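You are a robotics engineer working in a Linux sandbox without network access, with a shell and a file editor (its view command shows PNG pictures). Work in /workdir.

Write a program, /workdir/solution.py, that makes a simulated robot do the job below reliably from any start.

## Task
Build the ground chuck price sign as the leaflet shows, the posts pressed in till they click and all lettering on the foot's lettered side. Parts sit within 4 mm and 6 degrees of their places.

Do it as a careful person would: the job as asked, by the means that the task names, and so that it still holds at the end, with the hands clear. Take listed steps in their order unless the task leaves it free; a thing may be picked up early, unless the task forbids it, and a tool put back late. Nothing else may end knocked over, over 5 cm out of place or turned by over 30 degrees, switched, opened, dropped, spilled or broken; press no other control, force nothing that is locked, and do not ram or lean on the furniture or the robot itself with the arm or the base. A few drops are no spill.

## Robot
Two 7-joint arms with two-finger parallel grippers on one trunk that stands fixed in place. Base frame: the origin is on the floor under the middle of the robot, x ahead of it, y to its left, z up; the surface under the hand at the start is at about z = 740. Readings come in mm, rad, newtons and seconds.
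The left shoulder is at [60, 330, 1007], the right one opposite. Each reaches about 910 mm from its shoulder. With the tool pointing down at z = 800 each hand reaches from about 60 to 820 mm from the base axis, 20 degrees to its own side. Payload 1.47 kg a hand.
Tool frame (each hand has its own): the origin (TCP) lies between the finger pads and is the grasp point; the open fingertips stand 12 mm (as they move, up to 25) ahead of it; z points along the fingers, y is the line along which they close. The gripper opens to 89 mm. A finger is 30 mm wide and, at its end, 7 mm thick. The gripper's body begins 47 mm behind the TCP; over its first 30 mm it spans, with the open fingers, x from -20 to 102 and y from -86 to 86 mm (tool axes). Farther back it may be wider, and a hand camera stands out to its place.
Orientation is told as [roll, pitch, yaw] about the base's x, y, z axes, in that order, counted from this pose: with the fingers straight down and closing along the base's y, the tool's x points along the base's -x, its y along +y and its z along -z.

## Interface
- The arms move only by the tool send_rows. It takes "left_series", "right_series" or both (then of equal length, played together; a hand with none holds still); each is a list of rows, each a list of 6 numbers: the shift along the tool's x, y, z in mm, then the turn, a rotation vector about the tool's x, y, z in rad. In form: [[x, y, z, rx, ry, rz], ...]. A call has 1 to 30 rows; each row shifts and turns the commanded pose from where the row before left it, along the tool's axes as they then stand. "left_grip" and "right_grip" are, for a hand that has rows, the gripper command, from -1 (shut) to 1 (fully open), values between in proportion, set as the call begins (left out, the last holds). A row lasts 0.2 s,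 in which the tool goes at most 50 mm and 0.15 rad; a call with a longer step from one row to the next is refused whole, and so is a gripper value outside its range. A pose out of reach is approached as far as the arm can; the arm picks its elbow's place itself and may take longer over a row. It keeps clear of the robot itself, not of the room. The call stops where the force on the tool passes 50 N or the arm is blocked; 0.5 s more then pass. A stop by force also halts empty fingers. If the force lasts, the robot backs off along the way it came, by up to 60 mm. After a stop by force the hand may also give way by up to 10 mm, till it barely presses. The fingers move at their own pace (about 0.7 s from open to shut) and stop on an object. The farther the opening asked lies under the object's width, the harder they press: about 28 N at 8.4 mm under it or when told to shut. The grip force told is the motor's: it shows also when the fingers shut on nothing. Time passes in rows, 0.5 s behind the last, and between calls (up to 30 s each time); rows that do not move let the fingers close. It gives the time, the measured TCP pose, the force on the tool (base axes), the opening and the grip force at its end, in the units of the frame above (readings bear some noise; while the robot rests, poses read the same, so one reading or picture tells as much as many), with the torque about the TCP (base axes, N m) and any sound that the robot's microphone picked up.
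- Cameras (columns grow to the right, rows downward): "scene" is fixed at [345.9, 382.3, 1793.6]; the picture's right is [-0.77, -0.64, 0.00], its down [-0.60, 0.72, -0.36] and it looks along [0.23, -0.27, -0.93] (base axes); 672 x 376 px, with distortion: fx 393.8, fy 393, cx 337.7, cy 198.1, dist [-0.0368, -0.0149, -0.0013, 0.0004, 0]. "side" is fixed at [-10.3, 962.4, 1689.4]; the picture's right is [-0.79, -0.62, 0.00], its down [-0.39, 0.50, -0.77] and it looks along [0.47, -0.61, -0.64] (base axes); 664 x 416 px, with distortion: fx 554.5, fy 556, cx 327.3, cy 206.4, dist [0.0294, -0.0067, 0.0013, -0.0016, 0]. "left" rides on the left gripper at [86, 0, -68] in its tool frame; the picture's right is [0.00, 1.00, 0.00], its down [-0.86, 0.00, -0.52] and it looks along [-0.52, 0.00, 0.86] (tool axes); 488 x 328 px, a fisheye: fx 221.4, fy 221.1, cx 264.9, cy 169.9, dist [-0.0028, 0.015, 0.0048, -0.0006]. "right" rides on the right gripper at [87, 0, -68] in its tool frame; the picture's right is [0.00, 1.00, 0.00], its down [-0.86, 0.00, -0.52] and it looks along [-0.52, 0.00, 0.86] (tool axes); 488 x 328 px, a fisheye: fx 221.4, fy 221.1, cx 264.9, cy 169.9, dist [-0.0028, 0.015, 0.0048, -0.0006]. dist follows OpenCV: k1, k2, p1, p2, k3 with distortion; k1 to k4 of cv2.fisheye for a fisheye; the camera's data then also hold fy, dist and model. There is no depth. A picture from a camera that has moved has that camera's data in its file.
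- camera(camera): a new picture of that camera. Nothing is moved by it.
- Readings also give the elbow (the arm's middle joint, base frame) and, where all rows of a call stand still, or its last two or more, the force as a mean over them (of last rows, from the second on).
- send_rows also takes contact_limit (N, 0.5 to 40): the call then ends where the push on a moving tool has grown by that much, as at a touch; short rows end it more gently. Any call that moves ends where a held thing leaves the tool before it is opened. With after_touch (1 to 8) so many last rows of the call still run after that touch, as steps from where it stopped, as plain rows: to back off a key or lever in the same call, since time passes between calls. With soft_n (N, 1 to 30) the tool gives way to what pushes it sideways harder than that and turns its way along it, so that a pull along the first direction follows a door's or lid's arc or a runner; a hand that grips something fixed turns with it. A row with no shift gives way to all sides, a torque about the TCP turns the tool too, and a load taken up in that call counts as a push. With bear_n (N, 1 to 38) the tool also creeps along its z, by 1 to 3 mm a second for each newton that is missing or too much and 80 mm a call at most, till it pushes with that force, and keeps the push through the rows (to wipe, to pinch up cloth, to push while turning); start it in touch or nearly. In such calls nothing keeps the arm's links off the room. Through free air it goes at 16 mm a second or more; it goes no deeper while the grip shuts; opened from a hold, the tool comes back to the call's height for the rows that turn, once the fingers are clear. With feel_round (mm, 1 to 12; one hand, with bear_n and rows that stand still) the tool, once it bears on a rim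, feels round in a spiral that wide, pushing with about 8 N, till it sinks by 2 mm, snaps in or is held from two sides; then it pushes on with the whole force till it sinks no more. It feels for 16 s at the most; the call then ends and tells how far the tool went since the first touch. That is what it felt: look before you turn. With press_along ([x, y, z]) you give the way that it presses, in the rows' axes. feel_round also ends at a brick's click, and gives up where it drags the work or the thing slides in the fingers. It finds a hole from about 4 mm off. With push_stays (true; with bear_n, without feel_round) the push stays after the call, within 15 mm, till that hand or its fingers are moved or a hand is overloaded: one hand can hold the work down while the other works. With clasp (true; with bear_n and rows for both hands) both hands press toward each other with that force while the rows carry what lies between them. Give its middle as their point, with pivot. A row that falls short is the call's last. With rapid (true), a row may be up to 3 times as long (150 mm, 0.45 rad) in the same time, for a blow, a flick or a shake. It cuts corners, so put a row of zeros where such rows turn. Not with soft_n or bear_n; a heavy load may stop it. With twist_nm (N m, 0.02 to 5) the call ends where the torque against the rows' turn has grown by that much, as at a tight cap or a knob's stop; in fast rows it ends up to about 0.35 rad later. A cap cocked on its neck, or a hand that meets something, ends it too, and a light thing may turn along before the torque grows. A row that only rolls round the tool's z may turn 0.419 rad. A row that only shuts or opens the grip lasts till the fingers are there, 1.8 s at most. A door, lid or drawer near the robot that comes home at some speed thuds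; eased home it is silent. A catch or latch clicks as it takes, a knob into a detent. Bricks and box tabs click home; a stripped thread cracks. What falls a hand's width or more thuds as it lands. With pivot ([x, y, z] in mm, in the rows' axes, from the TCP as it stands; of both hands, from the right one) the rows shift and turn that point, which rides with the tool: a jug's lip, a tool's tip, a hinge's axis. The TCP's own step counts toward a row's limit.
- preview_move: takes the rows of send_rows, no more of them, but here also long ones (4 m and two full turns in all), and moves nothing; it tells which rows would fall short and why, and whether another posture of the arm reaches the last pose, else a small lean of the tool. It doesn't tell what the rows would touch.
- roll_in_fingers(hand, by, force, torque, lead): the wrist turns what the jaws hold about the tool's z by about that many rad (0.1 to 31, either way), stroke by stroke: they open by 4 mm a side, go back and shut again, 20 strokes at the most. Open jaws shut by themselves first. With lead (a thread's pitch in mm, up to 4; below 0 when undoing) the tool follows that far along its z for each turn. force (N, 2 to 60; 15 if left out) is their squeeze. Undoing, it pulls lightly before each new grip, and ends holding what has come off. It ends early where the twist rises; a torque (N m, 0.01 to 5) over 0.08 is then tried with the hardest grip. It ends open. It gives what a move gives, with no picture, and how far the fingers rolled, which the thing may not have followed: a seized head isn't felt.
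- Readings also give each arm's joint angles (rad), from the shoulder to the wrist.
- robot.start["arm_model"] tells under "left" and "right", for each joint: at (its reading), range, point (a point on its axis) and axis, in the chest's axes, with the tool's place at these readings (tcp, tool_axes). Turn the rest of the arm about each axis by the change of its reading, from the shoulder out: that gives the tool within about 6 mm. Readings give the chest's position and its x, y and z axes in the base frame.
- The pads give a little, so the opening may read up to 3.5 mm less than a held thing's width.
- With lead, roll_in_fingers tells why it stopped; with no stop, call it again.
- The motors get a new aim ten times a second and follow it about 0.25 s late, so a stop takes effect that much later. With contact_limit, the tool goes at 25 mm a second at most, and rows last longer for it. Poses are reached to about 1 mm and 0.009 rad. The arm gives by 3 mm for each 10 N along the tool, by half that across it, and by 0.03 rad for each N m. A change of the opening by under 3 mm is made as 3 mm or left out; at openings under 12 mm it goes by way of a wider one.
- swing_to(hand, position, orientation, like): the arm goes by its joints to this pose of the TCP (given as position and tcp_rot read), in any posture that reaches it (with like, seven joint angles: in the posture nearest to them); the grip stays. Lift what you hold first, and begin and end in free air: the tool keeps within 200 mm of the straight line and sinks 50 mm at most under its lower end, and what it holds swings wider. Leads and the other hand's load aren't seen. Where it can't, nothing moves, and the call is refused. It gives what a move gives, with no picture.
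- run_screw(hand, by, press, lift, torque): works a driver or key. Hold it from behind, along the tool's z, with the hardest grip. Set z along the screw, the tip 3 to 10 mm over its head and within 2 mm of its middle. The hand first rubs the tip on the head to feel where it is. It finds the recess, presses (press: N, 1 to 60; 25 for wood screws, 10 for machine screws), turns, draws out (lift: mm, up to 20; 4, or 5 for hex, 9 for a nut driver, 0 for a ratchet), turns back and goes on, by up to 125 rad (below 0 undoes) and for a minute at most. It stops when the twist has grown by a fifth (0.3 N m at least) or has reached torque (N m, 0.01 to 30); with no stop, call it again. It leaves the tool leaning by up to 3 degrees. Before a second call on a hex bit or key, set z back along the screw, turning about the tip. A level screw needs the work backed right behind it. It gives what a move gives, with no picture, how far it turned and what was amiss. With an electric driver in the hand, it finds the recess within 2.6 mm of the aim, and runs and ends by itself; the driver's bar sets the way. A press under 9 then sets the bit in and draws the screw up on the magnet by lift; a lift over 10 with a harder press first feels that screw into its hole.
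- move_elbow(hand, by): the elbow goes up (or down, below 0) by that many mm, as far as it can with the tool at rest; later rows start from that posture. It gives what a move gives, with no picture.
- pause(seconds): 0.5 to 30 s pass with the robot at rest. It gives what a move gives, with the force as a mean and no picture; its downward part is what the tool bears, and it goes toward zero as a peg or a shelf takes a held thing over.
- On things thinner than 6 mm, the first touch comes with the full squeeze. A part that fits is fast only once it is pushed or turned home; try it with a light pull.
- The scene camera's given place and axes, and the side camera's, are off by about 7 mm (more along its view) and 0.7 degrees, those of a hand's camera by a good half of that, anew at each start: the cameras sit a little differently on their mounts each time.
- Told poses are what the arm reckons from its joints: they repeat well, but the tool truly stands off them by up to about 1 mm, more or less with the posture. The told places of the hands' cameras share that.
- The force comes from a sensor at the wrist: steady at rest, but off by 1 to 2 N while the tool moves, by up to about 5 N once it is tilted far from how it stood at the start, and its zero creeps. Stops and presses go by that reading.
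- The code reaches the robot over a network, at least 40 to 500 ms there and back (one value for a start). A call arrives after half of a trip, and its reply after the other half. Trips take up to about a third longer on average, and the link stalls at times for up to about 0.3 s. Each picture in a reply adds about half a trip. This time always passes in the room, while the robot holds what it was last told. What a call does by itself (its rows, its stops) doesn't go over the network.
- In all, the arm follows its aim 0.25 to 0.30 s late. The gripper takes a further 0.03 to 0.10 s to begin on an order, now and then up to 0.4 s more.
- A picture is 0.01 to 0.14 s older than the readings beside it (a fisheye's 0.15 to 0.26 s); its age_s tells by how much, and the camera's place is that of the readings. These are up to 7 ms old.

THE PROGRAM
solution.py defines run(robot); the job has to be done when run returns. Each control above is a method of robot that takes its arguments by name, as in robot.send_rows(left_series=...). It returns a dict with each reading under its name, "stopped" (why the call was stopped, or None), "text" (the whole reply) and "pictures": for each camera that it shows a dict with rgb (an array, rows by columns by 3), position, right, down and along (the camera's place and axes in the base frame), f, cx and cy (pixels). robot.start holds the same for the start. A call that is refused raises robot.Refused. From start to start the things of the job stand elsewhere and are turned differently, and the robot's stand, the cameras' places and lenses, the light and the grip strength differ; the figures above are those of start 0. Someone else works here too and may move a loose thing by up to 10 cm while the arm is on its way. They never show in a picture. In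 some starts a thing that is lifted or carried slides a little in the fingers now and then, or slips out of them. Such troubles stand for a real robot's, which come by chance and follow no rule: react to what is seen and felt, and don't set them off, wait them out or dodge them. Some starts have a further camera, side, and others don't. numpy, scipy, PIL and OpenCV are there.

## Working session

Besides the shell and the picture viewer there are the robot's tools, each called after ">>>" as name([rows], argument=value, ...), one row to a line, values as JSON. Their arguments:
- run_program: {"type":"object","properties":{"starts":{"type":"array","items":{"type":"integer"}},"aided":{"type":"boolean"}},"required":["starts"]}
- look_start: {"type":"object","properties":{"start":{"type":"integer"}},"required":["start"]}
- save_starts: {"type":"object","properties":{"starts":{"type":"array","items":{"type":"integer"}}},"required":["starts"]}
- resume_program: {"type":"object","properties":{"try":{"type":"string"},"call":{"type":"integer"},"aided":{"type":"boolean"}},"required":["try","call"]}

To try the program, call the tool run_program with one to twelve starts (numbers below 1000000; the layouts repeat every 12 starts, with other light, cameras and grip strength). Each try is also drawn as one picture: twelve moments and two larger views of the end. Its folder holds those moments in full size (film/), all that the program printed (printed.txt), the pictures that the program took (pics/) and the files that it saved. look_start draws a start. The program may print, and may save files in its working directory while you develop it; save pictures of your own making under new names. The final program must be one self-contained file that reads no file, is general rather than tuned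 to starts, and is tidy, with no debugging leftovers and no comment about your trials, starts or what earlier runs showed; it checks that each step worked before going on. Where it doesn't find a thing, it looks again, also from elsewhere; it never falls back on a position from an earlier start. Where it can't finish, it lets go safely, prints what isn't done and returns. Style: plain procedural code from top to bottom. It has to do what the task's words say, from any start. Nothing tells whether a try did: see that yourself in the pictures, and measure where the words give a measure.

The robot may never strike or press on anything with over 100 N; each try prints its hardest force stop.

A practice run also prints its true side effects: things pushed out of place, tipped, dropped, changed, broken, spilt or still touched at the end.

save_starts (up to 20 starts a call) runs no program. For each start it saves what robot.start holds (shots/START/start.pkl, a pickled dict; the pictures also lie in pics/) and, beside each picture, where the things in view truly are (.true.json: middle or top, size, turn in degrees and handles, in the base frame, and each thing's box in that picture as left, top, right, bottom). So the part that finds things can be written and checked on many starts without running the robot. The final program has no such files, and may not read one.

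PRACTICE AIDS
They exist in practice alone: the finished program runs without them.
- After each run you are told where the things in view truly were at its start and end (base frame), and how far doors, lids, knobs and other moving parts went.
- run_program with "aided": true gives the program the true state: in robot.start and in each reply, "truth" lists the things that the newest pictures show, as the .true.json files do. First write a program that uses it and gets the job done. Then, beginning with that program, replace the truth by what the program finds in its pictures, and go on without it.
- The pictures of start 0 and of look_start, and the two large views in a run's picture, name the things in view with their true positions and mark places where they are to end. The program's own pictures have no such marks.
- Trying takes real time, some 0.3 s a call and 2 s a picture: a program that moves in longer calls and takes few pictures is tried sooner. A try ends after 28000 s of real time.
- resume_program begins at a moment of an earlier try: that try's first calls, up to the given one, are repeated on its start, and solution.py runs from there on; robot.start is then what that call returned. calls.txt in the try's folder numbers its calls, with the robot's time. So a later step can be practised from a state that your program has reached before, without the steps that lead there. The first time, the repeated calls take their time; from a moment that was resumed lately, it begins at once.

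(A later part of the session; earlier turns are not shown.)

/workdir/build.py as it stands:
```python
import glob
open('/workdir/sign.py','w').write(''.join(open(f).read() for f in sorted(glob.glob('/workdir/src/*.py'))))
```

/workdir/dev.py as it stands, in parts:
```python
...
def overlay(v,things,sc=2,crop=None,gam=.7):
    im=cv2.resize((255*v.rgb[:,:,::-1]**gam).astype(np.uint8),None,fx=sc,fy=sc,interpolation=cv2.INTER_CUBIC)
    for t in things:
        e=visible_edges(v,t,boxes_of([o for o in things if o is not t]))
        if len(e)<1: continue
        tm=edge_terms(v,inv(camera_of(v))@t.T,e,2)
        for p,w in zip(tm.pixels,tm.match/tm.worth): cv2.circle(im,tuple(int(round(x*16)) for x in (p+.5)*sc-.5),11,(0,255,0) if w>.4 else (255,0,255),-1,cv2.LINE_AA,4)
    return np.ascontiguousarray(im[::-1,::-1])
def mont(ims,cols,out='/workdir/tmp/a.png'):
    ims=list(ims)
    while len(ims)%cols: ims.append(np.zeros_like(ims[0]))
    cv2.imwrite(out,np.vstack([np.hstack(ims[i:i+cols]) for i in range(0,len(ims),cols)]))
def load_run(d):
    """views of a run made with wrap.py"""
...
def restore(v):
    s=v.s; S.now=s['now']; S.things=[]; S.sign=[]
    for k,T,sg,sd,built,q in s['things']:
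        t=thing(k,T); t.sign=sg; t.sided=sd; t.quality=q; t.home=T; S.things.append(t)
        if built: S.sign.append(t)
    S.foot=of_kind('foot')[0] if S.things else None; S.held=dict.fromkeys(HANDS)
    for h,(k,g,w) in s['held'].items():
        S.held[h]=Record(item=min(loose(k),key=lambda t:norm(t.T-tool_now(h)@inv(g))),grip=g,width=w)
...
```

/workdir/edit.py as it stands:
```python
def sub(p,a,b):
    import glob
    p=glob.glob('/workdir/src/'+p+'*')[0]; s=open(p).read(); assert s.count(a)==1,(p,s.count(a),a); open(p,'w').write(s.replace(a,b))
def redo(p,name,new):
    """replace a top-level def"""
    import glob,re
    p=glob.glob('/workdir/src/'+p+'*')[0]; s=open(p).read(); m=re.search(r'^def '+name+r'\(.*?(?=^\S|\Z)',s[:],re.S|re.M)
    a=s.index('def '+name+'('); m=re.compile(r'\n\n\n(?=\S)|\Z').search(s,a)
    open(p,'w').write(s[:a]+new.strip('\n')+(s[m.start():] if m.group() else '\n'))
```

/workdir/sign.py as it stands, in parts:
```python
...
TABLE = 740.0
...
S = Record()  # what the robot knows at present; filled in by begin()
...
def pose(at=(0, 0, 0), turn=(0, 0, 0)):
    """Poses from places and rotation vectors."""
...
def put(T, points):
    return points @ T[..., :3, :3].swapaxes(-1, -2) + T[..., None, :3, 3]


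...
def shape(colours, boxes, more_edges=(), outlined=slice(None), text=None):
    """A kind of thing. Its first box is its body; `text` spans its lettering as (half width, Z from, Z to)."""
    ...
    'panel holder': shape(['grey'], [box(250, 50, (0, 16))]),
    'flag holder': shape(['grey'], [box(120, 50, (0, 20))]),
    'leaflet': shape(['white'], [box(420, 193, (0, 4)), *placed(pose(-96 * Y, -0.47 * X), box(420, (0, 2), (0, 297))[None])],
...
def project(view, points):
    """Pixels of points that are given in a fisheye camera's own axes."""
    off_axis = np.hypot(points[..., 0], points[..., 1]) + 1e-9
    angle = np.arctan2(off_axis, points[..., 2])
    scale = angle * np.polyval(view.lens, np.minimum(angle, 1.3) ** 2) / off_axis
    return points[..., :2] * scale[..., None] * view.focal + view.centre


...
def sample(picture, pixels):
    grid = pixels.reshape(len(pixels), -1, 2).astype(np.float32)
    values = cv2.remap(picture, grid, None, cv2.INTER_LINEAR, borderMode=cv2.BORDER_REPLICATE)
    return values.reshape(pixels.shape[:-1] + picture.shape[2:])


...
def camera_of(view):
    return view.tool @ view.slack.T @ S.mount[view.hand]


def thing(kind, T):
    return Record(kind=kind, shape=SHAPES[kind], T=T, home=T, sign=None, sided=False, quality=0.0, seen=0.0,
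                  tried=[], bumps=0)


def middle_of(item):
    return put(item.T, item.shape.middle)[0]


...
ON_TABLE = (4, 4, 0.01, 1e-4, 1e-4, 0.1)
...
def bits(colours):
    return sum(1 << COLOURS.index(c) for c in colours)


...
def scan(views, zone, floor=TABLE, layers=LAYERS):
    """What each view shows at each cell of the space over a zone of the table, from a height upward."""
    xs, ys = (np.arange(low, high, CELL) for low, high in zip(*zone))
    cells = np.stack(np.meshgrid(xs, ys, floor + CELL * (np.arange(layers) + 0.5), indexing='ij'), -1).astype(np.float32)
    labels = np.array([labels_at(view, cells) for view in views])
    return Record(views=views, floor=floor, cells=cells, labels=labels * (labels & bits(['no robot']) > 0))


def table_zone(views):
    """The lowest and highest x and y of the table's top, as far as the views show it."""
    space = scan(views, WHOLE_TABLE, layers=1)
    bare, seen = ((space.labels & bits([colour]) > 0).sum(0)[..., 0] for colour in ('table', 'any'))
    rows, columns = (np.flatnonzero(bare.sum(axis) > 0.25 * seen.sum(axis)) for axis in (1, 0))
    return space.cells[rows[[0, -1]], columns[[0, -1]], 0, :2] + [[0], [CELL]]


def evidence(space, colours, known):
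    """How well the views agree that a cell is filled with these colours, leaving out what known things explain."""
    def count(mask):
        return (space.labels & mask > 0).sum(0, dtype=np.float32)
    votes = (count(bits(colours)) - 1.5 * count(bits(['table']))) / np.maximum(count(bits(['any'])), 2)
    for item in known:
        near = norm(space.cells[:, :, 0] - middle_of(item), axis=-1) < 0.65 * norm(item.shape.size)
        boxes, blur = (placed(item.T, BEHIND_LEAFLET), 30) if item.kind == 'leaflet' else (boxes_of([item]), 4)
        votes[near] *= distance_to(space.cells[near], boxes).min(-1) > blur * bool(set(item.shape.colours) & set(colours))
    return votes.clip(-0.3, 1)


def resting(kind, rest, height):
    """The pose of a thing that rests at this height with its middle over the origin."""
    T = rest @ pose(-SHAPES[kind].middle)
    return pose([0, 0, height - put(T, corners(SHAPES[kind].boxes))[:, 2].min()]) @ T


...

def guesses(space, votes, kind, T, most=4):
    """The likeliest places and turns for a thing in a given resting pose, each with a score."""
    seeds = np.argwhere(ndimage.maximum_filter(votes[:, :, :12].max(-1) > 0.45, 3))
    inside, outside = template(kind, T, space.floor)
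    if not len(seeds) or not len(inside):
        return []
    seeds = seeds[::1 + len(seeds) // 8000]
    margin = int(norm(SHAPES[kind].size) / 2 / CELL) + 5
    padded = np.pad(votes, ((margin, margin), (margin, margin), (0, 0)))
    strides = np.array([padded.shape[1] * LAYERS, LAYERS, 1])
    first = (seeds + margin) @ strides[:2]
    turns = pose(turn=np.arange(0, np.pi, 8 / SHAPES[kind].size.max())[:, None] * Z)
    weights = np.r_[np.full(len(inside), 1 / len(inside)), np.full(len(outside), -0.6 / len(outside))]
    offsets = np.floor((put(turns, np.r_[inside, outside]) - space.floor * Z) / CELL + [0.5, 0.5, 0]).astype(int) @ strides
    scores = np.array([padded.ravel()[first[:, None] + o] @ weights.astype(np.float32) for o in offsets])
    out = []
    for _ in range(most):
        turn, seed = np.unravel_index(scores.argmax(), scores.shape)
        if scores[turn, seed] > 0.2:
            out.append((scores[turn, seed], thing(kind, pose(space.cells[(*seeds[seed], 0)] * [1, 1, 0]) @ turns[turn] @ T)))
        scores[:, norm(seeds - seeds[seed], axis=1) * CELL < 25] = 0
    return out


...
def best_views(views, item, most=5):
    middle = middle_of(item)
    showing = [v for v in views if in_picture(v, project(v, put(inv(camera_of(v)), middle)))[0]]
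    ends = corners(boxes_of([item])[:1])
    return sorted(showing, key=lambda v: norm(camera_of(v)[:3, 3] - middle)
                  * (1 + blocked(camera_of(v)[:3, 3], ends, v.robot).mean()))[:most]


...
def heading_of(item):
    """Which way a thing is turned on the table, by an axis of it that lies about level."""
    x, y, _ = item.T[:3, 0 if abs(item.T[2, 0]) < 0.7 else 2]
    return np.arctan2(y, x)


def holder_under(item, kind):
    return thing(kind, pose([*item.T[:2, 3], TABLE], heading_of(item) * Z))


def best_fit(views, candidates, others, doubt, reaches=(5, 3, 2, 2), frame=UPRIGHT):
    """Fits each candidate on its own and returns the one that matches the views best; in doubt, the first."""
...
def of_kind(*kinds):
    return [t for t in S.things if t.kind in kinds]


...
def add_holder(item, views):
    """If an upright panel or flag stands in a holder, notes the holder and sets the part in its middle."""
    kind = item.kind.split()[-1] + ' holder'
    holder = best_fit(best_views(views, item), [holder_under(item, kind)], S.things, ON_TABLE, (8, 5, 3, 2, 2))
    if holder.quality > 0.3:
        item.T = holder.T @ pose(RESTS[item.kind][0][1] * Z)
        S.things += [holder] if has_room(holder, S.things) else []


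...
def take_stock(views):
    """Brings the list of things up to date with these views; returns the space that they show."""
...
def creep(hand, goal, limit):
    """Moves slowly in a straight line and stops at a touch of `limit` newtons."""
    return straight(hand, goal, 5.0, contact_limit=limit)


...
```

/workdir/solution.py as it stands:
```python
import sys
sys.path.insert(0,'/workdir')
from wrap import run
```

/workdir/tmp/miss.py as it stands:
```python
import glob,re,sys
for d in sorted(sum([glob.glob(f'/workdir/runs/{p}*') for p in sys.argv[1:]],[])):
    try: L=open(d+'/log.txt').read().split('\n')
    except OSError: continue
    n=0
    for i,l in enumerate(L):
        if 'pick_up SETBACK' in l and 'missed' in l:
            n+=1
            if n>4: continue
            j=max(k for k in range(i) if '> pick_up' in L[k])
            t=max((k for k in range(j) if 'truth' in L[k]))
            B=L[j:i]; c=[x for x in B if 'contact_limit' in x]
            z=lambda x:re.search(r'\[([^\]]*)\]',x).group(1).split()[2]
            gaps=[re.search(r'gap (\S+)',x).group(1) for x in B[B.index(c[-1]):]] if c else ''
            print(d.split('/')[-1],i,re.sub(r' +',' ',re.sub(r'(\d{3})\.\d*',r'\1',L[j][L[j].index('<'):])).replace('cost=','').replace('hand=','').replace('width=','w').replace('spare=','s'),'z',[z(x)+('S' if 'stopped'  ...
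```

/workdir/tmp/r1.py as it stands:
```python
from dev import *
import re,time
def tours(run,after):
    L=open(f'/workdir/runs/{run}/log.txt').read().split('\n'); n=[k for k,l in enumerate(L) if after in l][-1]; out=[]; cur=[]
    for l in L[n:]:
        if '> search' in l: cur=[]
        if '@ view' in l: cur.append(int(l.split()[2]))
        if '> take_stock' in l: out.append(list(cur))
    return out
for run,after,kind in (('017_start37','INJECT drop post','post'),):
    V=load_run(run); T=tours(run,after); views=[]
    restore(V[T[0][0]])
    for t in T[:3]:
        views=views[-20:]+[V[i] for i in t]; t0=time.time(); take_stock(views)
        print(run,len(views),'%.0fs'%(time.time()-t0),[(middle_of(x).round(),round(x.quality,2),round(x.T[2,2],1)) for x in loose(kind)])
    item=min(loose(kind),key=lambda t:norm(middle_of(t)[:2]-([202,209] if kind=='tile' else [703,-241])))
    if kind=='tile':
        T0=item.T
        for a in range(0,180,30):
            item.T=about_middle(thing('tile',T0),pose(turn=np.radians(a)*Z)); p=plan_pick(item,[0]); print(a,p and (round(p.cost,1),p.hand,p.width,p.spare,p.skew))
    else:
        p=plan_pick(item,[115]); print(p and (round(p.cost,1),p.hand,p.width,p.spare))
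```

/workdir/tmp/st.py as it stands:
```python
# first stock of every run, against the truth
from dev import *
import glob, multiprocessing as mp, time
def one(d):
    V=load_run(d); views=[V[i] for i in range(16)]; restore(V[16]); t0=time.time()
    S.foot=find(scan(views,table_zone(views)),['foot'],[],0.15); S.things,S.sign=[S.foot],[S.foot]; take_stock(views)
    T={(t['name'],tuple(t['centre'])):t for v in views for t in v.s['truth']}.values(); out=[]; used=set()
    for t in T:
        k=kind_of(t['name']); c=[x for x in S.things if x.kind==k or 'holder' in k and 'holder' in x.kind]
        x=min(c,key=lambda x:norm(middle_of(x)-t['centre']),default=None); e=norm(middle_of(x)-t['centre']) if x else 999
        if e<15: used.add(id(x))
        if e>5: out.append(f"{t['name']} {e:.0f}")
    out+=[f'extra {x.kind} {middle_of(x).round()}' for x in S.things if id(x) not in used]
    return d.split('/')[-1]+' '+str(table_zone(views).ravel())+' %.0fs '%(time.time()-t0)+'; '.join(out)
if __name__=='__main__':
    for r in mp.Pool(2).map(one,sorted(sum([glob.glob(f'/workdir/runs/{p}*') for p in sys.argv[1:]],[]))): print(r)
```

```bash
cd /workdir && cat > tmp/r3.py <<'E'
exec(open('/workdir/tmp/r1.py').read().split('for run,after')[0])
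V=load_run('017_start37'); T=tours('017_start37','INJECT drop post'); views=[V[i] for i in T[0]]; restore(views[0]); take_stock(views)
space=scan(views,table_zone(views),POST_TOPS)
def count(mask): return (space.labels & bits(mask) > 0).sum(0, dtype=np.float32)
i,j=int((703-194)/4),int((-241+648)/4); print([count([c])[i,j,2] for c in ('any','white','grey','black','table')])
for cols in (['white','grey','black'],['white','grey'],['white']):
  for least in (2,3,4):
    votes=((count(cols)-1.5*count(['table']))/np.maximum(count(['any']),least)).clip(-.3,1)*(evidence(space,cols,S.things)!=0)
    g=guesses(space,votes,'post',resting('post',UPRIGHT,TABLE),40)
    print(cols,least,[(k,round(float(s),2)) for k,(s,t) in enumerate(g) if norm(middle_of(t)[:2]-[703,-241])<10],round(float(g[0][0]),2))
E
./py tmp/r3.py | sed 's/np.float64//g; s/np.float32//g; s/array//g; s/  */ /g' | cut -c1-250 | head -24
```

```text
[(8.0), (6.0), (6.0), (0.0), (0.0)]
['white', 'grey', 'black'] 2 [(31, 0.62)] 0.84
['white', 'grey', 'black'] 3 [(5, 0.73)] 0.81
['white', 'grey', 'black'] 4 [(2, 0.73)] 0.8
['white', 'grey'] 2 [(14, 0.68)] 0.86
['white', 'grey'] 3 [(2, 0.73)] 0.82
['white', 'grey'] 4 [(2, 0.73)] 0.81
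['white'] 2 [(32, 0.6)] 0.9
['white'] 3 [(8, 0.61)] 0.8
['white'] 4 [(5, 0.61)] 0.7
```

```bash
cd /workdir && cat > tmp/e16.py <<'E'
import sys; sys.path.insert(0,'/workdir')
from edit import *
sub('d_',"""    votes = (count(bits(colours)) - 1.5 * count(bits(['table']))) / np.maximum(count(bits(['any'])), 2)
""","""    enough_views = 2 if space.floor == TABLE else 4
    votes = (count(bits(colours)) - 1.5 * count(bits(['table']))) / np.maximum(count(bits(['any'])), enough_views)
""")
sub('d_',"def guesses(space, votes, kind, T, most=4):","def guesses(space, votes, kind, T, most=6):")
E
python tmp/e16.py; ./py tmp/r1.py | sed 's/np.float64//g; s/array//g'; cat > tmp/r4.py <<'E'
from dev import *
V=load_run('017_start43'); views=[V[i] for i in range(16)]; restore(V[16]); S.things,S.sign=[S.foot],[S.foot]; take_stock(views)
for t in of_kind('flag','flag holder'): print(t.kind,middle_of(t),np.degrees(heading_of(t)),t.quality)
print([(t['name'],t['centre'],t['yaw']) for t in V[5].s['truth'] if 'flag' in t['name']])
h=of_kind('flag holder')[0]; ims=[]
for v in best_views(views,h)[:4]:
    c=project(v,put(inv(camera_of(v)),middle_of(h)))[0]
    im=overlay(v,of_kind('flag','flag holder'),2.5); H,w=im.shape[:2]; x,y=np.clip(int(w-c[0]*2.5),0,w),np.clip(int(H-c[1]*2.5),0,H)
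    ims.append(cv2.copyMakeBorder(im,150,150,150,150,0)[y+30:y+270,x:x+300])
mont(ims,4)
E
./py tmp/r4.py
```

```text
017_start37 16 10s [(([ 740., -295.,  828.]), (0.57), (1.0)), (([ 704., -241.,  820.]), (0.63), (1.0))]
017_start37 32 6s [(([ 740., -295.,  828.]), (0.57), (1.0)), (([ 704., -241.,  820.]), (0.63), (1.0))]
017_start37 30 5s [(([ 740., -295.,  828.]), (0.57), (1.0)), (([ 704., -241.,  820.]), (0.63), (1.0))]
((0.2), 'right', (18.0), 14.0)
flag [731.77  57.29 776.5 ] 83.52779138720116 0.5585682989690509
flag holder [731.77  57.29 750.  ] 83.52779138720116 0.39279659140480044
[('offer flag', [722.0, 59.0, 777.0], -96.0), ('flag holder', [722.0, 59.0, 750.0], -96.0)]
```

View /workdir/tmp/a.png

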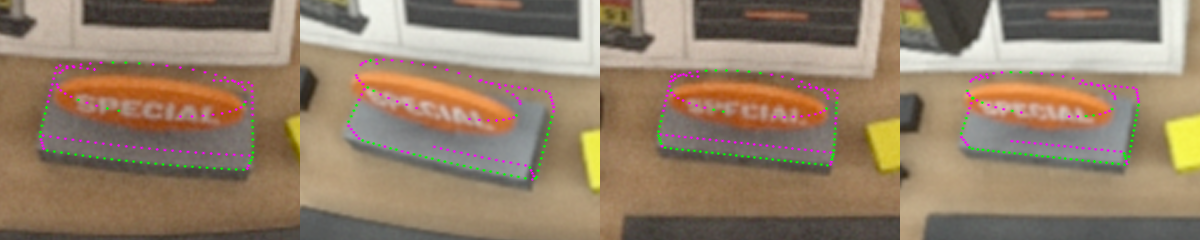

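```bash
cd /workdir && cat > tmp/e17.py <<'E'
import sys; sys.path.insert(0,'/workdir')
from edit import *
sub('g_',"""    holder = best_fit(best_views(views, item), [holder_under(item, kind)], S.things, ON_TABLE, (8, 5, 3, 2, 2))
""","""    nearby = [thing(kind, holder_under(item, kind).T @ pose(across * Y)) for across in (0, -9, 9)]
    holder = best_fit(best_views(views, item), nearby, S.things, ON_TABLE, (8, 5, 3, 2, 2))
""")
E
python tmp/e17.py; OMP_NUM_THREADS=1 ./py tmp/st.py 016 017 | cut -c1-120; python tmp/lint.py; cp solution.py tmp/stub.py; cp sign.py solution.py
```

```text
016_start30 [ 194. -452.  990.  852.] 17s 
016_start31 [ 194. -648.  990.  652.] 18s 
016_start32 [ 194. -600.  990.  700.] 16s figure eight tile 8
016_start33 [ 194. -648.  990.  652.] 16s 
016_start34 [ 194. -648.  990.  652.] 17s 
016_start35 [ 194. -496.  990.  796.] 17s 
017_start36 [ 194. -548.  990.  748.] 18s 
017_start37 [ 194. -648.  990.  652.] 18s figure eight tile 7; figure seven tile 10
017_start38 [ 194. -548.  990.  752.] 17s 
017_start39 [ 194. -648.  990.  652.] 17s 
017_start40 [ 194. -648.  990.  652.] 17s 
017_start41 [ 194. -548.  990.  752.] 18s 
017_start42 [ 194. -448.  990.  848.] 17s 
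017_start43 [ 194. -648.  990.  652.] 17s 
unused []
S unset set() lines 2074 longest 139
```

>>> run_program(starts=[52,53])

```text
start 52: the program ran to its end; ended at 1332 s after 752 calls; force stops 0; side effects: none; picture: runs/018_start52/film.png
truly, at the start (base frame, mm): price rail middle [652.0, 280.0, 751.0], turned -94.0 degrees; dollar tile middle [426.0, -289.0, 746.0], turned 7.0 degrees; figure three tile middle [588.0, -310.0, 772.0], turned 51.0 degrees; point tile middle [566.0, -520.0, 746.0], turned 126.0 degrees; figure nine tile middle [849.0, -278.0, 746.0], turned -128.0 degrees; figure eight tile middle [330.0, -70.0, 746.0], turned -44.0 degrees; ground chuck panel middle [583.0, 282.0, 774.0], turned -87.0 degrees; cross bar middle [730.0, 313.0, 755.0], turned -92.0 degrees; offer flag middle [724.0, 78.0, 777.0], turned -112.0 degrees; grooved post middle [720.0, -252.0, 828.0], turned -94.0 degrees; grooved post middle [716.0, -312.0, 828.0], turned -94.0 degrees; figure four tile middle [528.0, -298.0, 781.0], turned -90.0 degrees; tile holder middle [528.0, -330.0, 750.0], turned -90.0 degrees; figure six tile middle [528.0, -426.0, 780.0], turned -90.0 degrees; figure seven tile middle [633.0, -298.0, 781.0], turned -90.0 degrees; tile holder middle [633.0, -330.0, 750.0], turned -90.0 degrees
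truly, at the end (base frame, mm): price rail middle [608.0, 0.0, 787.0], turned -90.0 degrees; dollar tile middle [609.0, 78.0, 818.0], turned -90.0 degrees; figure three tile middle [609.0, 40.0, 818.0], turned -90.0 degrees; point tile middle [609.0, 0.0, 818.0], turned -90.0 degrees; figure nine tile middle [609.0, -39.0, 818.0], turned -90.0 degrees; figure eight tile middle [609.0, -78.0, 818.0], turned -90.0 degrees; ground chuck panel middle [608.0, 0.0, 876.0], turned -90.0 degrees; cross bar middle [608.0, 0.0, 918.0], turned -90.0 degrees; offer flag middle [608.0, 0.0, 949.0], turned -90.0 degrees; grooved post middle [608.0, 115.0, 835.0], turned -90.0 degrees; grooved post middle [608.0, -115.0, 835.0], turned -90.0 degrees; figure six tile middle [528.0, -426.0, 780.0], turned -90.0 degrees; ground round panel middle [508.0, 330.0, 774.0], turned -90.0 degrees; panel holder middle [508.0, 330.0, 748.0], turned -90.0 degrees; figure four tile middle [528.0, -298.0, 781.0], turned -90.0 degrees; tile holder middle [528.0, -330.0, 750.0], turned -90.0 degrees
Setback: the right hand missed the tile.
Setback: the tile has moved.
The sign is built.

start 53: the program ran to its end; ended at 1150 s after 722 calls; force stops 0; side effects: none; picture: runs/018_start53/film.png
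truly, at the start (base frame, mm): price rail middle [681.0, 385.0, 751.0], turned -87.0 degrees; dollar tile middle [633.0, -61.0, 746.0], turned -95.0 degrees; figure three tile middle [404.0, -212.0, 746.0], turned 6.0 degrees; point tile middle [461.0, 53.0, 746.0], turned -63.0 degrees; figure nine tile middle [688.0, -413.0, 746.0], turned 162.0 degrees; figure eight tile middle [413.0, -95.0, 746.0], turned -167.0 degrees; ground chuck panel middle [596.0, 446.0, 774.0], turned -82.0 degrees; cross bar middle [740.0, 426.0, 755.0], turned -95.0 degrees; offer flag middle [724.0, 174.0, 777.0], turned -87.0 degrees; grooved post middle [845.0, -14.0, 828.0], turned -93.0 degrees; grooved post middle [842.0, -74.0, 828.0], turned -93.0 degrees; ground round panel middle [508.0, 430.0, 774.0], turned -90.0 degrees; figure four tile middle [528.0, -198.0, 781.0], turned -90.0 degrees; panel holder middle [508.0, 430.0, 748.0], turned -90.0 degrees; tile holder middle [528.0, -230.0, 750.0], turned -90.0 degrees; panel holder middle [596.0, 446.0, 748.0], turned -82.0 degrees
truly, at the end (base frame, mm): price rail middle [608.0, 100.0, 787.0], turned -90.0 degrees; dollar tile middle [609.0, 178.0, 818.0], turned -90.0 degrees; figure three tile middle [609.0, 139.0, 818.0], turned -90.0 degrees; point tile middle [609.0, 100.0, 818.0], turned -90.0 degrees; figure nine tile middle [609.0, 61.0, 818.0], turned -90.0 degrees; figure eight tile middle [609.0, 22.0, 818.0], turned -90.0 degrees; ground chuck panel middle [608.0, 100.0, 876.0], turned -90.0 degrees; cross bar middle [608.0, 101.0, 918.0], turned -90.0 degrees; offer flag middle [609.0, 100.0, 949.0], turned -90.0 degrees; grooved post middle [608.0, 215.0, 835.0], turned -90.0 degrees; grooved post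 middle [608.0, -15.0, 835.0], turned -90.0 degrees; ground round panel middle [508.0, 430.0, 774.0], turned -90.0 degrees; panel holder middle [508.0, 430.0, 748.0], turned -90.0 degrees; figure six tile middle [528.0, -326.0, 780.0], turned -90.0 degrees; panel holder middle [596.0, 446.0, 748.0], turned -82.0 degrees
The sign is built.
```

```bash
cd /workdir && cp solution.py tmp/final_v1.py && cp tmp/stub.py solution.py && python build.py && cat solution.py
```

```text
import sys
sys.path.insert(0,'/workdir')
from wrap import run
```

>>> run_program(starts=[37,40,41,44,45,46,47], aided=true)

```text
start 37: the program ran to its end; ended at 1964 s after 1136 calls; force stops 0; side effects: none; picture: runs/019_start37/film.png
truly, at the start (base frame, mm): price rail middle [688.0, 382.0, 751.0], turned 100.0 degrees; dollar tile middle [400.0, -152.0, 746.0], turned -87.0 degrees; figure three tile middle [681.0, -311.0, 746.0], turned 5.0 degrees; point tile middle [465.0, 12.0, 746.0], turned 100.0 degrees; figure nine tile middle [403.0, -106.0, 746.0], turned 119.0 degrees; figure eight tile middle [886.0, -245.0, 746.0], turned 137.0 degrees; ground chuck panel middle [606.0, 301.0, 774.0], turned -93.0 degrees; cross bar middle [746.0, 345.0, 755.0], turned -90.0 degrees; offer flag middle [727.0, -96.0, 777.0], turned -73.0 degrees; grooved post middle [738.0, -235.0, 828.0], turned -90.0 degrees; grooved post middle [738.0, -295.0, 828.0], turned -90.0 degrees; ground round panel middle [508.0, 330.0, 774.0], turned -90.0 degrees; figure four tile middle [528.0, -298.0, 781.0], turned -90.0 degrees; panel holder middle [508.0, 330.0, 748.0], turned -90.0 degrees; tile holder middle [528.0, -330.0, 750.0], turned -90.0 degrees; panel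 holder middle [606.0, 301.0, 748.0], turned -93.0 degrees
truly, at the end (base frame, mm): price rail middle [608.0, 0.0, 787.0], turned -90.0 degrees; dollar tile middle [609.0, 79.0, 818.0], turned -90.0 degrees; figure three tile middle [609.0, 39.0, 818.0], turned -90.0 degrees; point tile middle [608.0, 1.0, 818.0], turned -90.0 degrees; figure nine tile middle [608.0, -38.0, 818.0], turned -90.0 degrees; figure eight tile middle [609.0, -77.0, 818.0], turned -90.0 degrees; ground chuck panel middle [608.0, 0.0, 876.0], turned -90.0 degrees; cross bar middle [608.0, 1.0, 918.0], turned -90.0 degrees; offer flag middle [608.0, 1.0, 949.0], turned -90.0 degrees; grooved post middle [608.0, -115.0, 835.0], turned -90.0 degrees; grooved post middle [608.0, 115.0, 835.0], turned -90.0 degrees; figure six tile middle [528.0, -426.0, 780.0], turned -90.0 degrees; ground round panel middle [508.0, 330.0, 774.0], turned -90.0 degrees; panel holder middle [508.0, 330.0, 748.0], turned -90.0 degrees; figure four tile middle [528.0, -298.0, 781.0], turned -90.0 degrees; tile holder middle [528.0, -330.0, 750.0], turned -90.0 degrees
inject post [ 582.   92. 1022.]
Setback: the post slipped out of the right hand.
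Setback: the post is not in its seat.
Setback: the left hand missed the post.
Setback: the left hand missed the post.
Setback: the post has moved.
Setback: the tile slipped out of the right hand.
inject bar [722. 232. 906.]
Setback: the bar slipped out of the left hand.
Setback: the bar is not in its seat.
The sign is built.
calls 1136 pics 221 real 1515 cpu 157 built 12

start 40: the program ran to its end; ended at 1278 s after 808 calls; force stops 0; side effects: none; picture: runs/019_start40/film.png
truly, at the start (base frame, mm): price rail middle [652.0, 280.0, 751.0], turned -94.0 degrees; dollar tile middle [426.0, -289.0, 746.0], turned 7.0 degrees; figure three tile middle [588.0, -310.0, 772.0], turned 51.0 degrees; point tile middle [566.0, -520.0, 746.0], turned 126.0 degrees; figure nine tile middle [849.0, -278.0, 746.0], turned -128.0 degrees; figure eight tile middle [330.0, -70.0, 746.0], turned -44.0 degrees; ground chuck panel middle [583.0, 282.0, 774.0], turned -87.0 degrees; cross bar middle [730.0, 313.0, 755.0], turned -92.0 degrees; offer flag middle [724.0, 78.0, 777.0], turned -112.0 degrees; grooved post middle [720.0, -252.0, 828.0], turned -94.0 degrees; grooved post middle [716.0, -312.0, 828.0], turned -94.0 degrees; figure four tile middle [528.0, -298.0, 781.0], turned -90.0 degrees; ground round panel middle [508.0, 330.0, 774.0], turned -90.0 degrees; tile holder middle [528.0, -330.0, 750.0], turned -90.0 degrees; figure six tile middle [528.0, -426.0, 780.0], turned -90.0 degrees; panel holder middle [508.0, 330.0, 748.0], turned -90.0 degrees
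truly, at the end (base frame, mm): price rail middle [608.0, 0.0, 787.0], turned -90.0 degrees; dollar tile middle [609.0, 78.0, 818.0], turned -90.0 degrees; figure three tile middle [608.0, 39.0, 818.0], turned -90.0 degrees; point tile middle [608.0, -1.0, 818.0], turned -90.0 degrees; figure nine tile middle [608.0, -39.0, 818.0], turned -90.0 degrees; figure eight tile middle [608.0, -78.0, 818.0], turned -90.0 degrees; ground chuck panel middle [608.0, 1.0, 876.0], turned -90.0 degrees; cross bar middle [608.0, 0.0, 918.0], turned -90.0 degrees; offer flag middle [608.0, 0.0, 949.0], turned -90.0 degrees; grooved post middle [608.0, 115.0, 835.0], turned 90.0 degrees; grooved post middle [608.0, -115.0, 835.0], turned -90.0 degrees; figure six tile middle [528.0, -426.0, 780.0], turned -90.0 degrees; ground round panel middle [508.0, 330.0, 774.0], turned -90.0 degrees; panel holder middle [508.0, 330.0, 748.0], turned -90.0 degrees; figure four tile middle [528.0, -298.0, 781.0], turned -90.0 degrees; tile holder middle [528.0, -330.0, 750.0], turned -90.0 degrees
inject rail [651. 276. 993.]
Setback: the rail slipped out of the left hand.
Setback: the rail is not in its seat.
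The sign is built.
calls 808 pics 165 real 1046 cpu 86 built 12

start 41: the program ran to its end; ended at 2085 s after 1308 calls; force stops 0; side effects: none; picture: runs/019_start41/film.png
truly, at the start (base frame, mm): price rail middle [681.0, 385.0, 751.0], turned -87.0 degrees; dollar tile middle [633.0, -61.0, 746.0], turned -95.0 degrees; figure three tile middle [404.0, -212.0, 746.0], turned 6.0 degrees; point tile middle [461.0, 53.0, 746.0], turned -63.0 degrees; figure nine tile middle [688.0, -413.0, 746.0], turned 162.0 degrees; figure eight tile middle [413.0, -95.0, 746.0], turned -167.0 degrees; ground chuck panel middle [596.0, 446.0, 774.0], turned -82.0 degrees; cross bar middle [740.0, 426.0, 755.0], turned -95.0 degrees; offer flag middle [724.0, 174.0, 777.0], turned -87.0 degrees; grooved post middle [845.0, -14.0, 828.0], turned -93.0 degrees; grooved post middle [842.0, -74.0, 828.0], turned -93.0 degrees; ground round panel middle [508.0, 430.0, 774.0], turned -90.0 degrees; figure four tile middle [528.0, -198.0, 781.0], turned -90.0 degrees; panel holder middle [508.0, 430.0, 748.0], turned -90.0 degrees; sign foot middle [608.0, 100.0, 758.0], turned -90.0 degrees; tile holder middle [528.0, -230.0, 750.0], turned -90.0 degrees
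truly, at the end (base frame, mm): price rail middle [608.0, 100.0, 787.0], turned -90.0 degrees; dollar tile middle [609.0, 177.0, 818.0], turned -90.0 degrees; figure three tile middle [609.0, 139.0, 818.0], turned -90.0 degrees; point tile middle [609.0, 100.0, 818.0], turned -90.0 degrees; figure nine tile middle [609.0, 61.0, 818.0], turned -90.0 degrees; figure eight tile middle [609.0, 22.0, 818.0], turned -90.0 degrees; ground chuck panel middle [608.0, 99.0, 876.0], turned -90.0 degrees; cross bar middle [608.0, 100.0, 918.0], turned -90.0 degrees; offer flag middle [609.0, 100.0, 949.0], turned -90.0 degrees; grooved post middle [608.0, 215.0, 835.0], turned -90.0 degrees; grooved post middle [608.0, -15.0, 835.0], turned -90.0 degrees; ground round panel middle [508.0, 430.0, 774.0], turned -90.0 degrees; panel holder middle [508.0, 430.0, 748.0], turned -90.0 degrees; figure six tile middle [528.0, -326.0, 780.0], turned -90.0 degrees; panel holder middle [596.0, 446.0, 748.0], turned -82.0 degrees
Setback: the rail slipped out of the left hand.
Setback: the left hand missed the rail.
Setback: the left hand missed the rail.
Setback: the rail slipped out of the left hand.
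Setback: the tile slipped out of the right hand.
inject tile [418. -13. 959.]
Setback: the tile slipped out of the right hand.
Setback: the right hand missed the tile.
Setback: the tile has moved.
inject bar [ 609.  101. 1056.]
Setback: the bar slipped out of the left hand.
Setback: the bar is not in its seat.
The sign is built.
calls 1308 pics 262 real 1586 cpu 170 built 12

start 44: the program ran to its end; ended at 1644 s after 953 calls; force stops 0; side effects: none; picture: runs/019_start44/film.png
truly, at the start (base frame, mm): price rail middle [671.0, 350.0, 751.0], turned -85.0 degrees; dollar tile middle [449.0, -221.0, 746.0], turned -23.0 degrees; figure three tile middle [608.0, -460.0, 746.0], turned 121.0 degrees; point tile middle [886.0, -160.0, 746.0], turned 22.0 degrees; figure nine tile middle [481.0, 90.0, 746.0], turned 146.0 degrees; figure eight tile middle [467.0, -319.0, 754.0], turned 64.0 degrees; ground chuck panel middle [592.0, 390.0, 774.0], turned -97.0 degrees; cross bar middle [765.0, 381.0, 755.0], turned 97.0 degrees; offer flag middle [755.0, 64.0, 777.0], turned -65.0 degrees; grooved post middle [724.0, -158.0, 828.0], turned -96.0 degrees; grooved post middle [718.0, -217.0, 828.0], turned -96.0 degrees; figure four tile middle [528.0, -248.0, 781.0], turned -90.0 degrees; tile holder middle [528.0, -280.0, 750.0], turned -90.0 degrees; figure seven tile middle [633.0, -248.0, 781.0], turned -90.0 degrees; figure six tile middle [528.0, -376.0, 780.0], turned -90.0 degrees; ground round panel middle [508.0, 380.0, 774.0], turned -90.0 degrees
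truly, at the end (base frame, mm): price rail middle [608.0, 50.0, 787.0], turned -90.0 degrees; dollar tile middle [609.0, 128.0, 818.0], turned -90.0 degrees; figure three tile middle [609.0, 89.0, 818.0], turned -90.0 degrees; point tile middle [608.0, 50.0, 818.0], turned -90.0 degrees; figure nine tile middle [608.0, 11.0, 818.0], turned -90.0 degrees; figure eight tile middle [609.0, -28.0, 818.0], turned -91.0 degrees; ground chuck panel middle [608.0, 50.0, 876.0], turned -90.0 degrees; cross bar middle [608.0, 50.0, 918.0], turned 90.0 degrees; offer flag middle [609.0, 50.0, 949.0], turned -90.0 degrees; grooved post middle [608.0, -65.0, 835.0], turned -90.0 degrees; grooved post middle [608.0, 165.0, 835.0], turned -90.0 degrees; ground round panel middle [508.0, 380.0, 774.0], turned -90.0 degrees; figure six tile middle [528.0, -376.0, 780.0], turned -90.0 degrees; panel holder middle [508.0, 380.0, 748.0], turned -90.0 degrees; panel holder middle [591.0, 390.0, 748.0], turned -97.0 degrees
Setback: no hand can reach the tile.
Setback: no hand can reach the tile.
Setback: no hand can reach the tile.
Setback: the post has moved.
inject post [708. -61. 965.]
Setback: the post slipped out of the right hand.
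Setback: the post is not in its seat.
Setback: the tile has moved.
The sign is built.
calls 953 pics 186 real 1331 cpu 172 built 12

start 45: the program ran to its end; ended at 1779 s after 854 calls; force stops 0; side effects: none; picture: runs/019_start45/film.png
truly, at the start (base frame, mm): price rail middle [682.0, 355.0, 751.0], turned -90.0 degrees; dollar tile middle [714.0, -49.0, 746.0], turned -88.0 degrees; figure three tile middle [909.0, -189.0, 746.0], turned 159.0 degrees; point tile middle [426.0, 34.0, 746.0], turned 96.0 degrees; figure nine tile middle [420.0, -73.0, 746.0], turned 172.0 degrees; figure eight tile middle [498.0, -36.0, 746.0], turned -63.0 degrees; ground chuck panel middle [614.0, 330.0, 774.0], turned -94.0 degrees; cross bar middle [747.0, 417.0, 755.0], turned -83.0 degrees; offer flag middle [732.0, 91.0, 777.0], turned -100.0 degrees; grooved post middle [726.0, -276.0, 828.0], turned -84.0 degrees; grooved post middle [733.0, -336.0, 828.0], turned -84.0 degrees; figure four tile middle [528.0, -298.0, 781.0], turned -90.0 degrees; ground round panel middle [508.0, 330.0, 774.0], turned -90.0 degrees; tile holder middle [528.0, -330.0, 750.0], turned -90.0 degrees; figure seven tile middle [633.0, -298.0, 781.0], turned -90.0 degrees; panel holder middle [508.0, 330.0, 748.0], turned -90.0 degrees
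truly, at the end (base frame, mm): price rail middle [608.0, 0.0, 787.0], turned -90.0 degrees; dollar tile middle [609.0, 78.0, 818.0], turned -90.0 degrees; figure three tile middle [609.0, 39.0, 818.0], turned -90.0 degrees; point tile middle [609.0, 1.0, 818.0], turned -90.0 degrees; figure nine tile middle [609.0, -39.0, 818.0], turned -90.0 degrees; figure eight tile middle [609.0, -78.0, 818.0], turned -90.0 degrees; ground chuck panel middle [608.0, 0.0, 876.0], turned -90.0 degrees; cross bar middle [608.0, 1.0, 918.0], turned -90.0 degrees; offer flag middle [609.0, 1.0, 949.0], turned -90.0 degrees; grooved post middle [608.0, 115.0, 835.0], turned -90.0 degrees; grooved post middle [608.0, -115.0, 835.0], turned -89.0 degrees; figure six tile middle [528.0, -426.0, 780.0], turned -90.0 degrees; ground round panel middle [508.0, 330.0, 774.0], turned -90.0 degrees; panel holder middle [508.0, 330.0, 748.0], turned -90.0 degrees; figure four tile middle [528.0, -298.0, 781.0], turned -90.0 degrees; tile holder middle [528.0, -330.0, 750.0], turned -90.0 degrees
inject rail [687. 331. 960.]
Setback: the rail slipped out of the left hand.
Setback: the rail is not in its seat.
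The sign is built.
calls 854 pics 170 real 1312 cpu 114 built 12

start 46: the program ran to its end; ended at 1855 s after 964 calls; force stops 0; side effects: none; picture: runs/019_start46/film.png
truly, at the start (base frame, mm): price rail middle [695.0, 331.0, 751.0], turned -95.0 degrees; dollar tile middle [515.0, -543.0, 746.0], turned -113.0 degrees; figure three tile middle [339.0, -83.0, 746.0], turned 33.0 degrees; point tile middle [858.0, -182.0, 746.0], turned 175.0 degrees; figure nine tile middle [481.0, -127.0, 746.0], turned 83.0 degrees; figure eight tile middle [718.0, -146.0, 746.0], turned 136.0 degrees; ground chuck panel middle [611.0, 301.0, 774.0], turned -99.0 degrees; cross bar middle [755.0, 375.0, 755.0], turned 92.0 degrees; offer flag middle [760.0, 37.0, 777.0], turned -109.0 degrees; grooved post middle [707.0, -291.0, 828.0], turned -82.0 degrees; grooved post middle [715.0, -350.0, 828.0], turned -82.0 degrees; ground round panel middle [508.0, 330.0, 774.0], turned -90.0 degrees; figure six tile middle [528.0, -426.0, 780.0], turned -90.0 degrees; panel holder middle [508.0, 330.0, 748.0], turned -90.0 degrees; panel holder middle [611.0, 301.0, 748.0], turned -99.0 degrees; sign foot middle [608.0, 0.0, 758.0], turned -90.0 degrees
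truly, at the end (base frame, mm): price rail middle [608.0, 0.0, 787.0], turned -90.0 degrees; dollar tile middle [609.0, 77.0, 818.0], turned -90.0 degrees; figure three tile middle [609.0, 39.0, 818.0], turned -90.0 degrees; point tile middle [609.0, 0.0, 818.0], turned -90.0 degrees; figure nine tile middle [608.0, -39.0, 818.0], turned -90.0 degrees; figure eight tile middle [609.0, -78.0, 818.0], turned -90.0 degrees; ground chuck panel middle [608.0, 0.0, 876.0], turned -90.0 degrees; cross bar middle [608.0, 0.0, 918.0], turned 90.0 degrees; offer flag middle [608.0, 0.0, 949.0], turned -90.0 degrees; grooved post middle [608.0, 115.0, 835.0], turned 90.0 degrees; grooved post middle [608.0, -115.0, 835.0], turned -90.0 degrees; figure six tile middle [528.0, -426.0, 780.0], turned -90.0 degrees; ground round panel middle [508.0, 330.0, 774.0], turned -90.0 degrees; panel holder middle [508.0, 330.0, 748.0], turned -90.0 degrees; figure four tile middle [528.0, -298.0, 781.0], turned -90.0 degrees; tile holder middle [528.0, -330.0, 750.0], turned -90.0 degrees
Setback: the left hand missed the rail.
Setback: the rail has moved.
Setback: the rail did not go in.
inject bar [682. 137. 970.]
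Setback: the bar slipped out of the left hand.
Setback: the bar is not in its seat.
The sign is built.
calls 964 pics 200 real 1452 cpu 103 built 12

start 47: the program ran to its end; ended at 1572 s after 928 calls; force stops 0; side effects: none; picture: runs/019_start47/film.png
truly, at the start (base frame, mm): price rail middle [676.0, 470.0, 751.0], turned 97.0 degrees; dollar tile middle [471.0, 242.0, 746.0], turned -145.0 degrees; figure three tile middle [592.0, -22.0, 746.0], turned 85.0 degrees; point tile middle [455.0, 27.0, 746.0], turned 74.0 degrees; figure nine tile middle [579.0, -149.0, 746.0], turned 166.0 degrees; figure eight tile middle [432.0, -199.0, 746.0], turned -42.0 degrees; ground chuck panel middle [593.0, 464.0, 774.0], turned -91.0 degrees; cross bar middle [754.0, 454.0, 755.0], turned -88.0 degrees; offer flag middle [727.0, 169.0, 777.0], turned -114.0 degrees; grooved post middle [819.0, -16.0, 828.0], turned -98.0 degrees; grooved post middle [811.0, -75.0, 828.0], turned -98.0 degrees; figure four tile middle [528.0, -148.0, 781.0], turned -90.0 degrees; figure seven tile middle [633.0, -148.0, 781.0], turned -90.0 degrees; tile holder middle [528.0, -180.0, 750.0], turned -90.0 degrees; tile holder middle [633.0, -180.0, 750.0], turned -90.0 degrees; figure six tile middle [528.0, -276.0, 780.0], turned -90.0 degrees
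truly, at the end (base frame, mm): price rail middle [608.0, 150.0, 787.0], turned -90.0 degrees; dollar tile middle [609.0, 228.0, 818.0], turned -90.0 degrees; figure three tile middle [609.0, 189.0, 818.0], turned -90.0 degrees; point tile middle [608.0, 150.0, 818.0], turned -90.0 degrees; figure nine tile middle [608.0, 111.0, 818.0], turned -90.0 degrees; figure eight tile middle [608.0, 72.0, 818.0], turned -90.0 degrees; ground chuck panel middle [608.0, 150.0, 876.0], turned -90.0 degrees; cross bar middle [608.0, 151.0, 918.0], turned -90.0 degrees; offer flag middle [609.0, 150.0, 949.0], turned -90.0 degrees; grooved post middle [608.0, 35.0, 835.0], turned -90.0 degrees; grooved post middle [608.0, 265.0, 835.0], turned -90.0 degrees; ground round panel middle [508.0, 480.0, 774.0], turned -90.0 degrees; panel holder middle [508.0, 480.0, 748.0], turned -90.0 degrees; panel holder middle [592.0, 464.0, 748.0], turned -92.0 degrees; figure six tile middle [528.0, -276.0, 780.0], turned -90.0 degrees
inject tile [418. -13. 960.]
Setback: the tile slipped out of the right hand.
Setback: the right hand missed the tile.
Setback: the tile has moved.
inject panel [ 610.  150. 1007.]
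Setback: the panel slipped out of the left hand.
The sign is built.
calls 928 pics 186 real 1228 cpu 122 built 12
```

```bash
cd /workdir; python tmp/miss.py 019 | cut -c1-150; echo; W=130 ./lgs 019_start44 'examine <tile' 22 | grep -v -E "ink|settle"; ./lg 019_start44 | grep -E -B1 -A1 "truth figure eight.*tilt [1-8]. est" | cut -c1-140 | tail -3
```

```text
019_start37 250 <post [578 -1.43 766 ] q0.73> {5.98 left w18.00 s12} z ['806.3S'] ['30.0'] [2.54 0.57 0. ]
019_start37 283 <post [578 -1.29 765] q0.75> {7.39 left w18.00 s12} z ['806.5S'] ['30.0'] [ 2.38 0.71 -0.28]
019_start41 370 <rail [640 382 751 ] q0.68> {10.60 left w18.00 s12} z ['790.7S'] ['29.6'] [-0.01 -0.2 -0. ]
019_start41 403 <rail [641 382 751 ] q0.78> {11.21 left w18.00 s12} z ['791.3S'] ['29.6'] [-0.01 -0.2 -0. ]
019_start41 1043 <tile [440 200 745 ] q0.70> {6.32 right w36.00 s14.00} z ['775.S'] ['50.0'] [ 0.54 -0.45 -0.3 ]
019_start46 259 <rail rail [696 330 751 ] q0.72> {0.98 left w18.00 s14.00} z ['787.5S'] ['32.0'] [ 1.62 -0.26 0. ]
019_start47 776 <tile [471 242 746 ] q0.68> {6.19 right w36.00 s14.00} z ['765.8'] ['0.0'] [ 0.11 0.32 -0. ]

77 > examine <tile [885 -160 746] q0.77>
89  truth point tile est-true [-0.35 -0.18 -0.] yaw 22.0 tilt 90 est yaw 22.1 tilt 90.0
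90 < plan_pick None <tile [885 -160 746] q0.72>
91 > drag <tile [885 -160 746] q0.72>
92 < drag SETBACK no hand can reach the tile
95 > examine <tile [885 -160 746] q0.72>
109  truth point tile est-true [-0.14 -0.15 -0.] yaw 22.0 tilt 90 est yaw 22.3 tilt 90.0
110 < plan_pick None <tile [885 -160 746] q0.67>
111 > drag <tile [885 -160 746] q0.67>
112 < drag SETBACK no hand can reach the tile
115 > examine <tile [885 -160 746] q0.67>
129  truth point tile est-true [-0.25 -0.71 -0.] yaw 22.0 tilt 90 est yaw 22.0 tilt 90.0
130 < plan_pick None <tile [885 -160 746] q0.67>
131 > drag <tile [885 -160 746] q0.67>
132 < drag SETBACK no hand can reach the tile
135 > examine <post [724 -157 828] q0.53>
 < measure_held 0.70 cpu0.1
 truth figure eight tile est-true [0.01 0.95 0.6] yaw -159.0 tilt 33 est yaw -159.2 tilt 33.2
 # 624 send_ l [456.2 31.9 1044.6] F [0.7 0.1 0.5] gap 25.9 n1 
```

```bash
cd /workdir && n=$(grep -n "rail did not go in" runs/019_start46/log.txt | head -1 | cut -d: -f1); sed -n "$((n-90)),$((n))p" runs/019_start46/log.txt | grep -E "send_|truth price|truth sign" | sed -E 's/  +/ /g; s/stopped in row ([0-9]+).*/STOP \1/; s/contact_limit/cl/; s/gap [0-9.]+//' | cut -c1-110 | head -24
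```

```text
 truth sign foot est-true [ 0.47 -0.3 -0. ] yaw -90.0 tilt 0 est yaw -90.0 tilt 0.0
 truth price rail est-true [-0. -0.66 1.17] yaw -90.0 tilt 0 est yaw -89.8 tilt 0.1
 # 248 send_ l [607.8 -65.6 972.5] F [ 0.2 0.3 -0.4]  n1 
 # 249 send_ l [607.9 -65.7 955.4] F [-0.2 0.3 -0.3]  n4 cl=8 
 truth sign foot est-true [ 0.23 -0.61 -0. ] yaw -90.0 tilt 0 est yaw -90.1 tilt 0.0
 truth price rail est-true [-0.44 -0.89 1.27] yaw -91.0 tilt 0 est yaw -90.2 tilt 0.3
 # 253 send_ l [607.1 -64.9 952.9] F [ 0.1 0.3 -0.1]  n1 cl=8 
 # 254 send_ l [607.7 -65.8 826.4] F [ 0.1 -0.7 1. ]  n30 cl=8 STOP 29
 # 255 send_ l [607.6 -66.2 955.3] F [-0.1 0.4 -0.6]  n9 
 # 256 send_ l [608.1 -66. 955.1] F [ 0.1 0.3 -0.2]  n1 cl=8 
 truth sign foot est-true [ 0.13 -0.68 -0. ] yaw -90.0 tilt 0 est yaw -90.1 tilt 0.0
 truth price rail est-true [ 0.11 -0.38 0.75] yaw -90.0 tilt 0 est yaw -89.8 tilt 0.3
 # 260 send_ l [608.2 -65. 953.1] F [ 0.1 0.3 -0.1]  n1 cl=8 
 # 261 send_ l [607.7 -65.6 826.5] F [1.1 0.5 1. ]  n30 cl=11 STOP 29
 # 262 send_ l [606.6 -67.1 955. ] F [ 0.2 0.4 -0.3]  n9 
 # 263 send_ l [608.2 -64.3 955.4] F [-0.1 0.5 -0.2]  n1 cl=8 
 truth sign foot est-true [ 0.1 -0.75 -0. ] yaw -90.0 tilt 0 est yaw -90.1 tilt 0.0
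 truth price rail est-true [-0.09 -0.45 0.79] yaw -90.0 tilt 0 est yaw -89.8 tilt 0.2
 # 267 send_ l [609.5 -65.9 952.1] F [-0.1 0.3 -0.3]  n1 cl=8 
 # 268 send_ l [608.8 -66.3 944.6] F [-0.7 -0.2 0. ]  n30 cl=13 STOP 5
 # 269 send_ l [609.4 -65.6 953. ] F [ 0.1 0.4 -0.2]  n1 
 # 270 send_ l [607.7 -65.8 955.2] F [ 0.1 0.1 -0.3]  n1 cl=8 
 truth sign foot est-true [ 0.15 -0.8 -0. ] yaw -90.0 tilt 0 est yaw -90.1 tilt 0.0
 truth price rail est-true [-0.38 -1.24 0.39] yaw -90.0 tilt 1 est yaw -89.9 tilt 0.5
```

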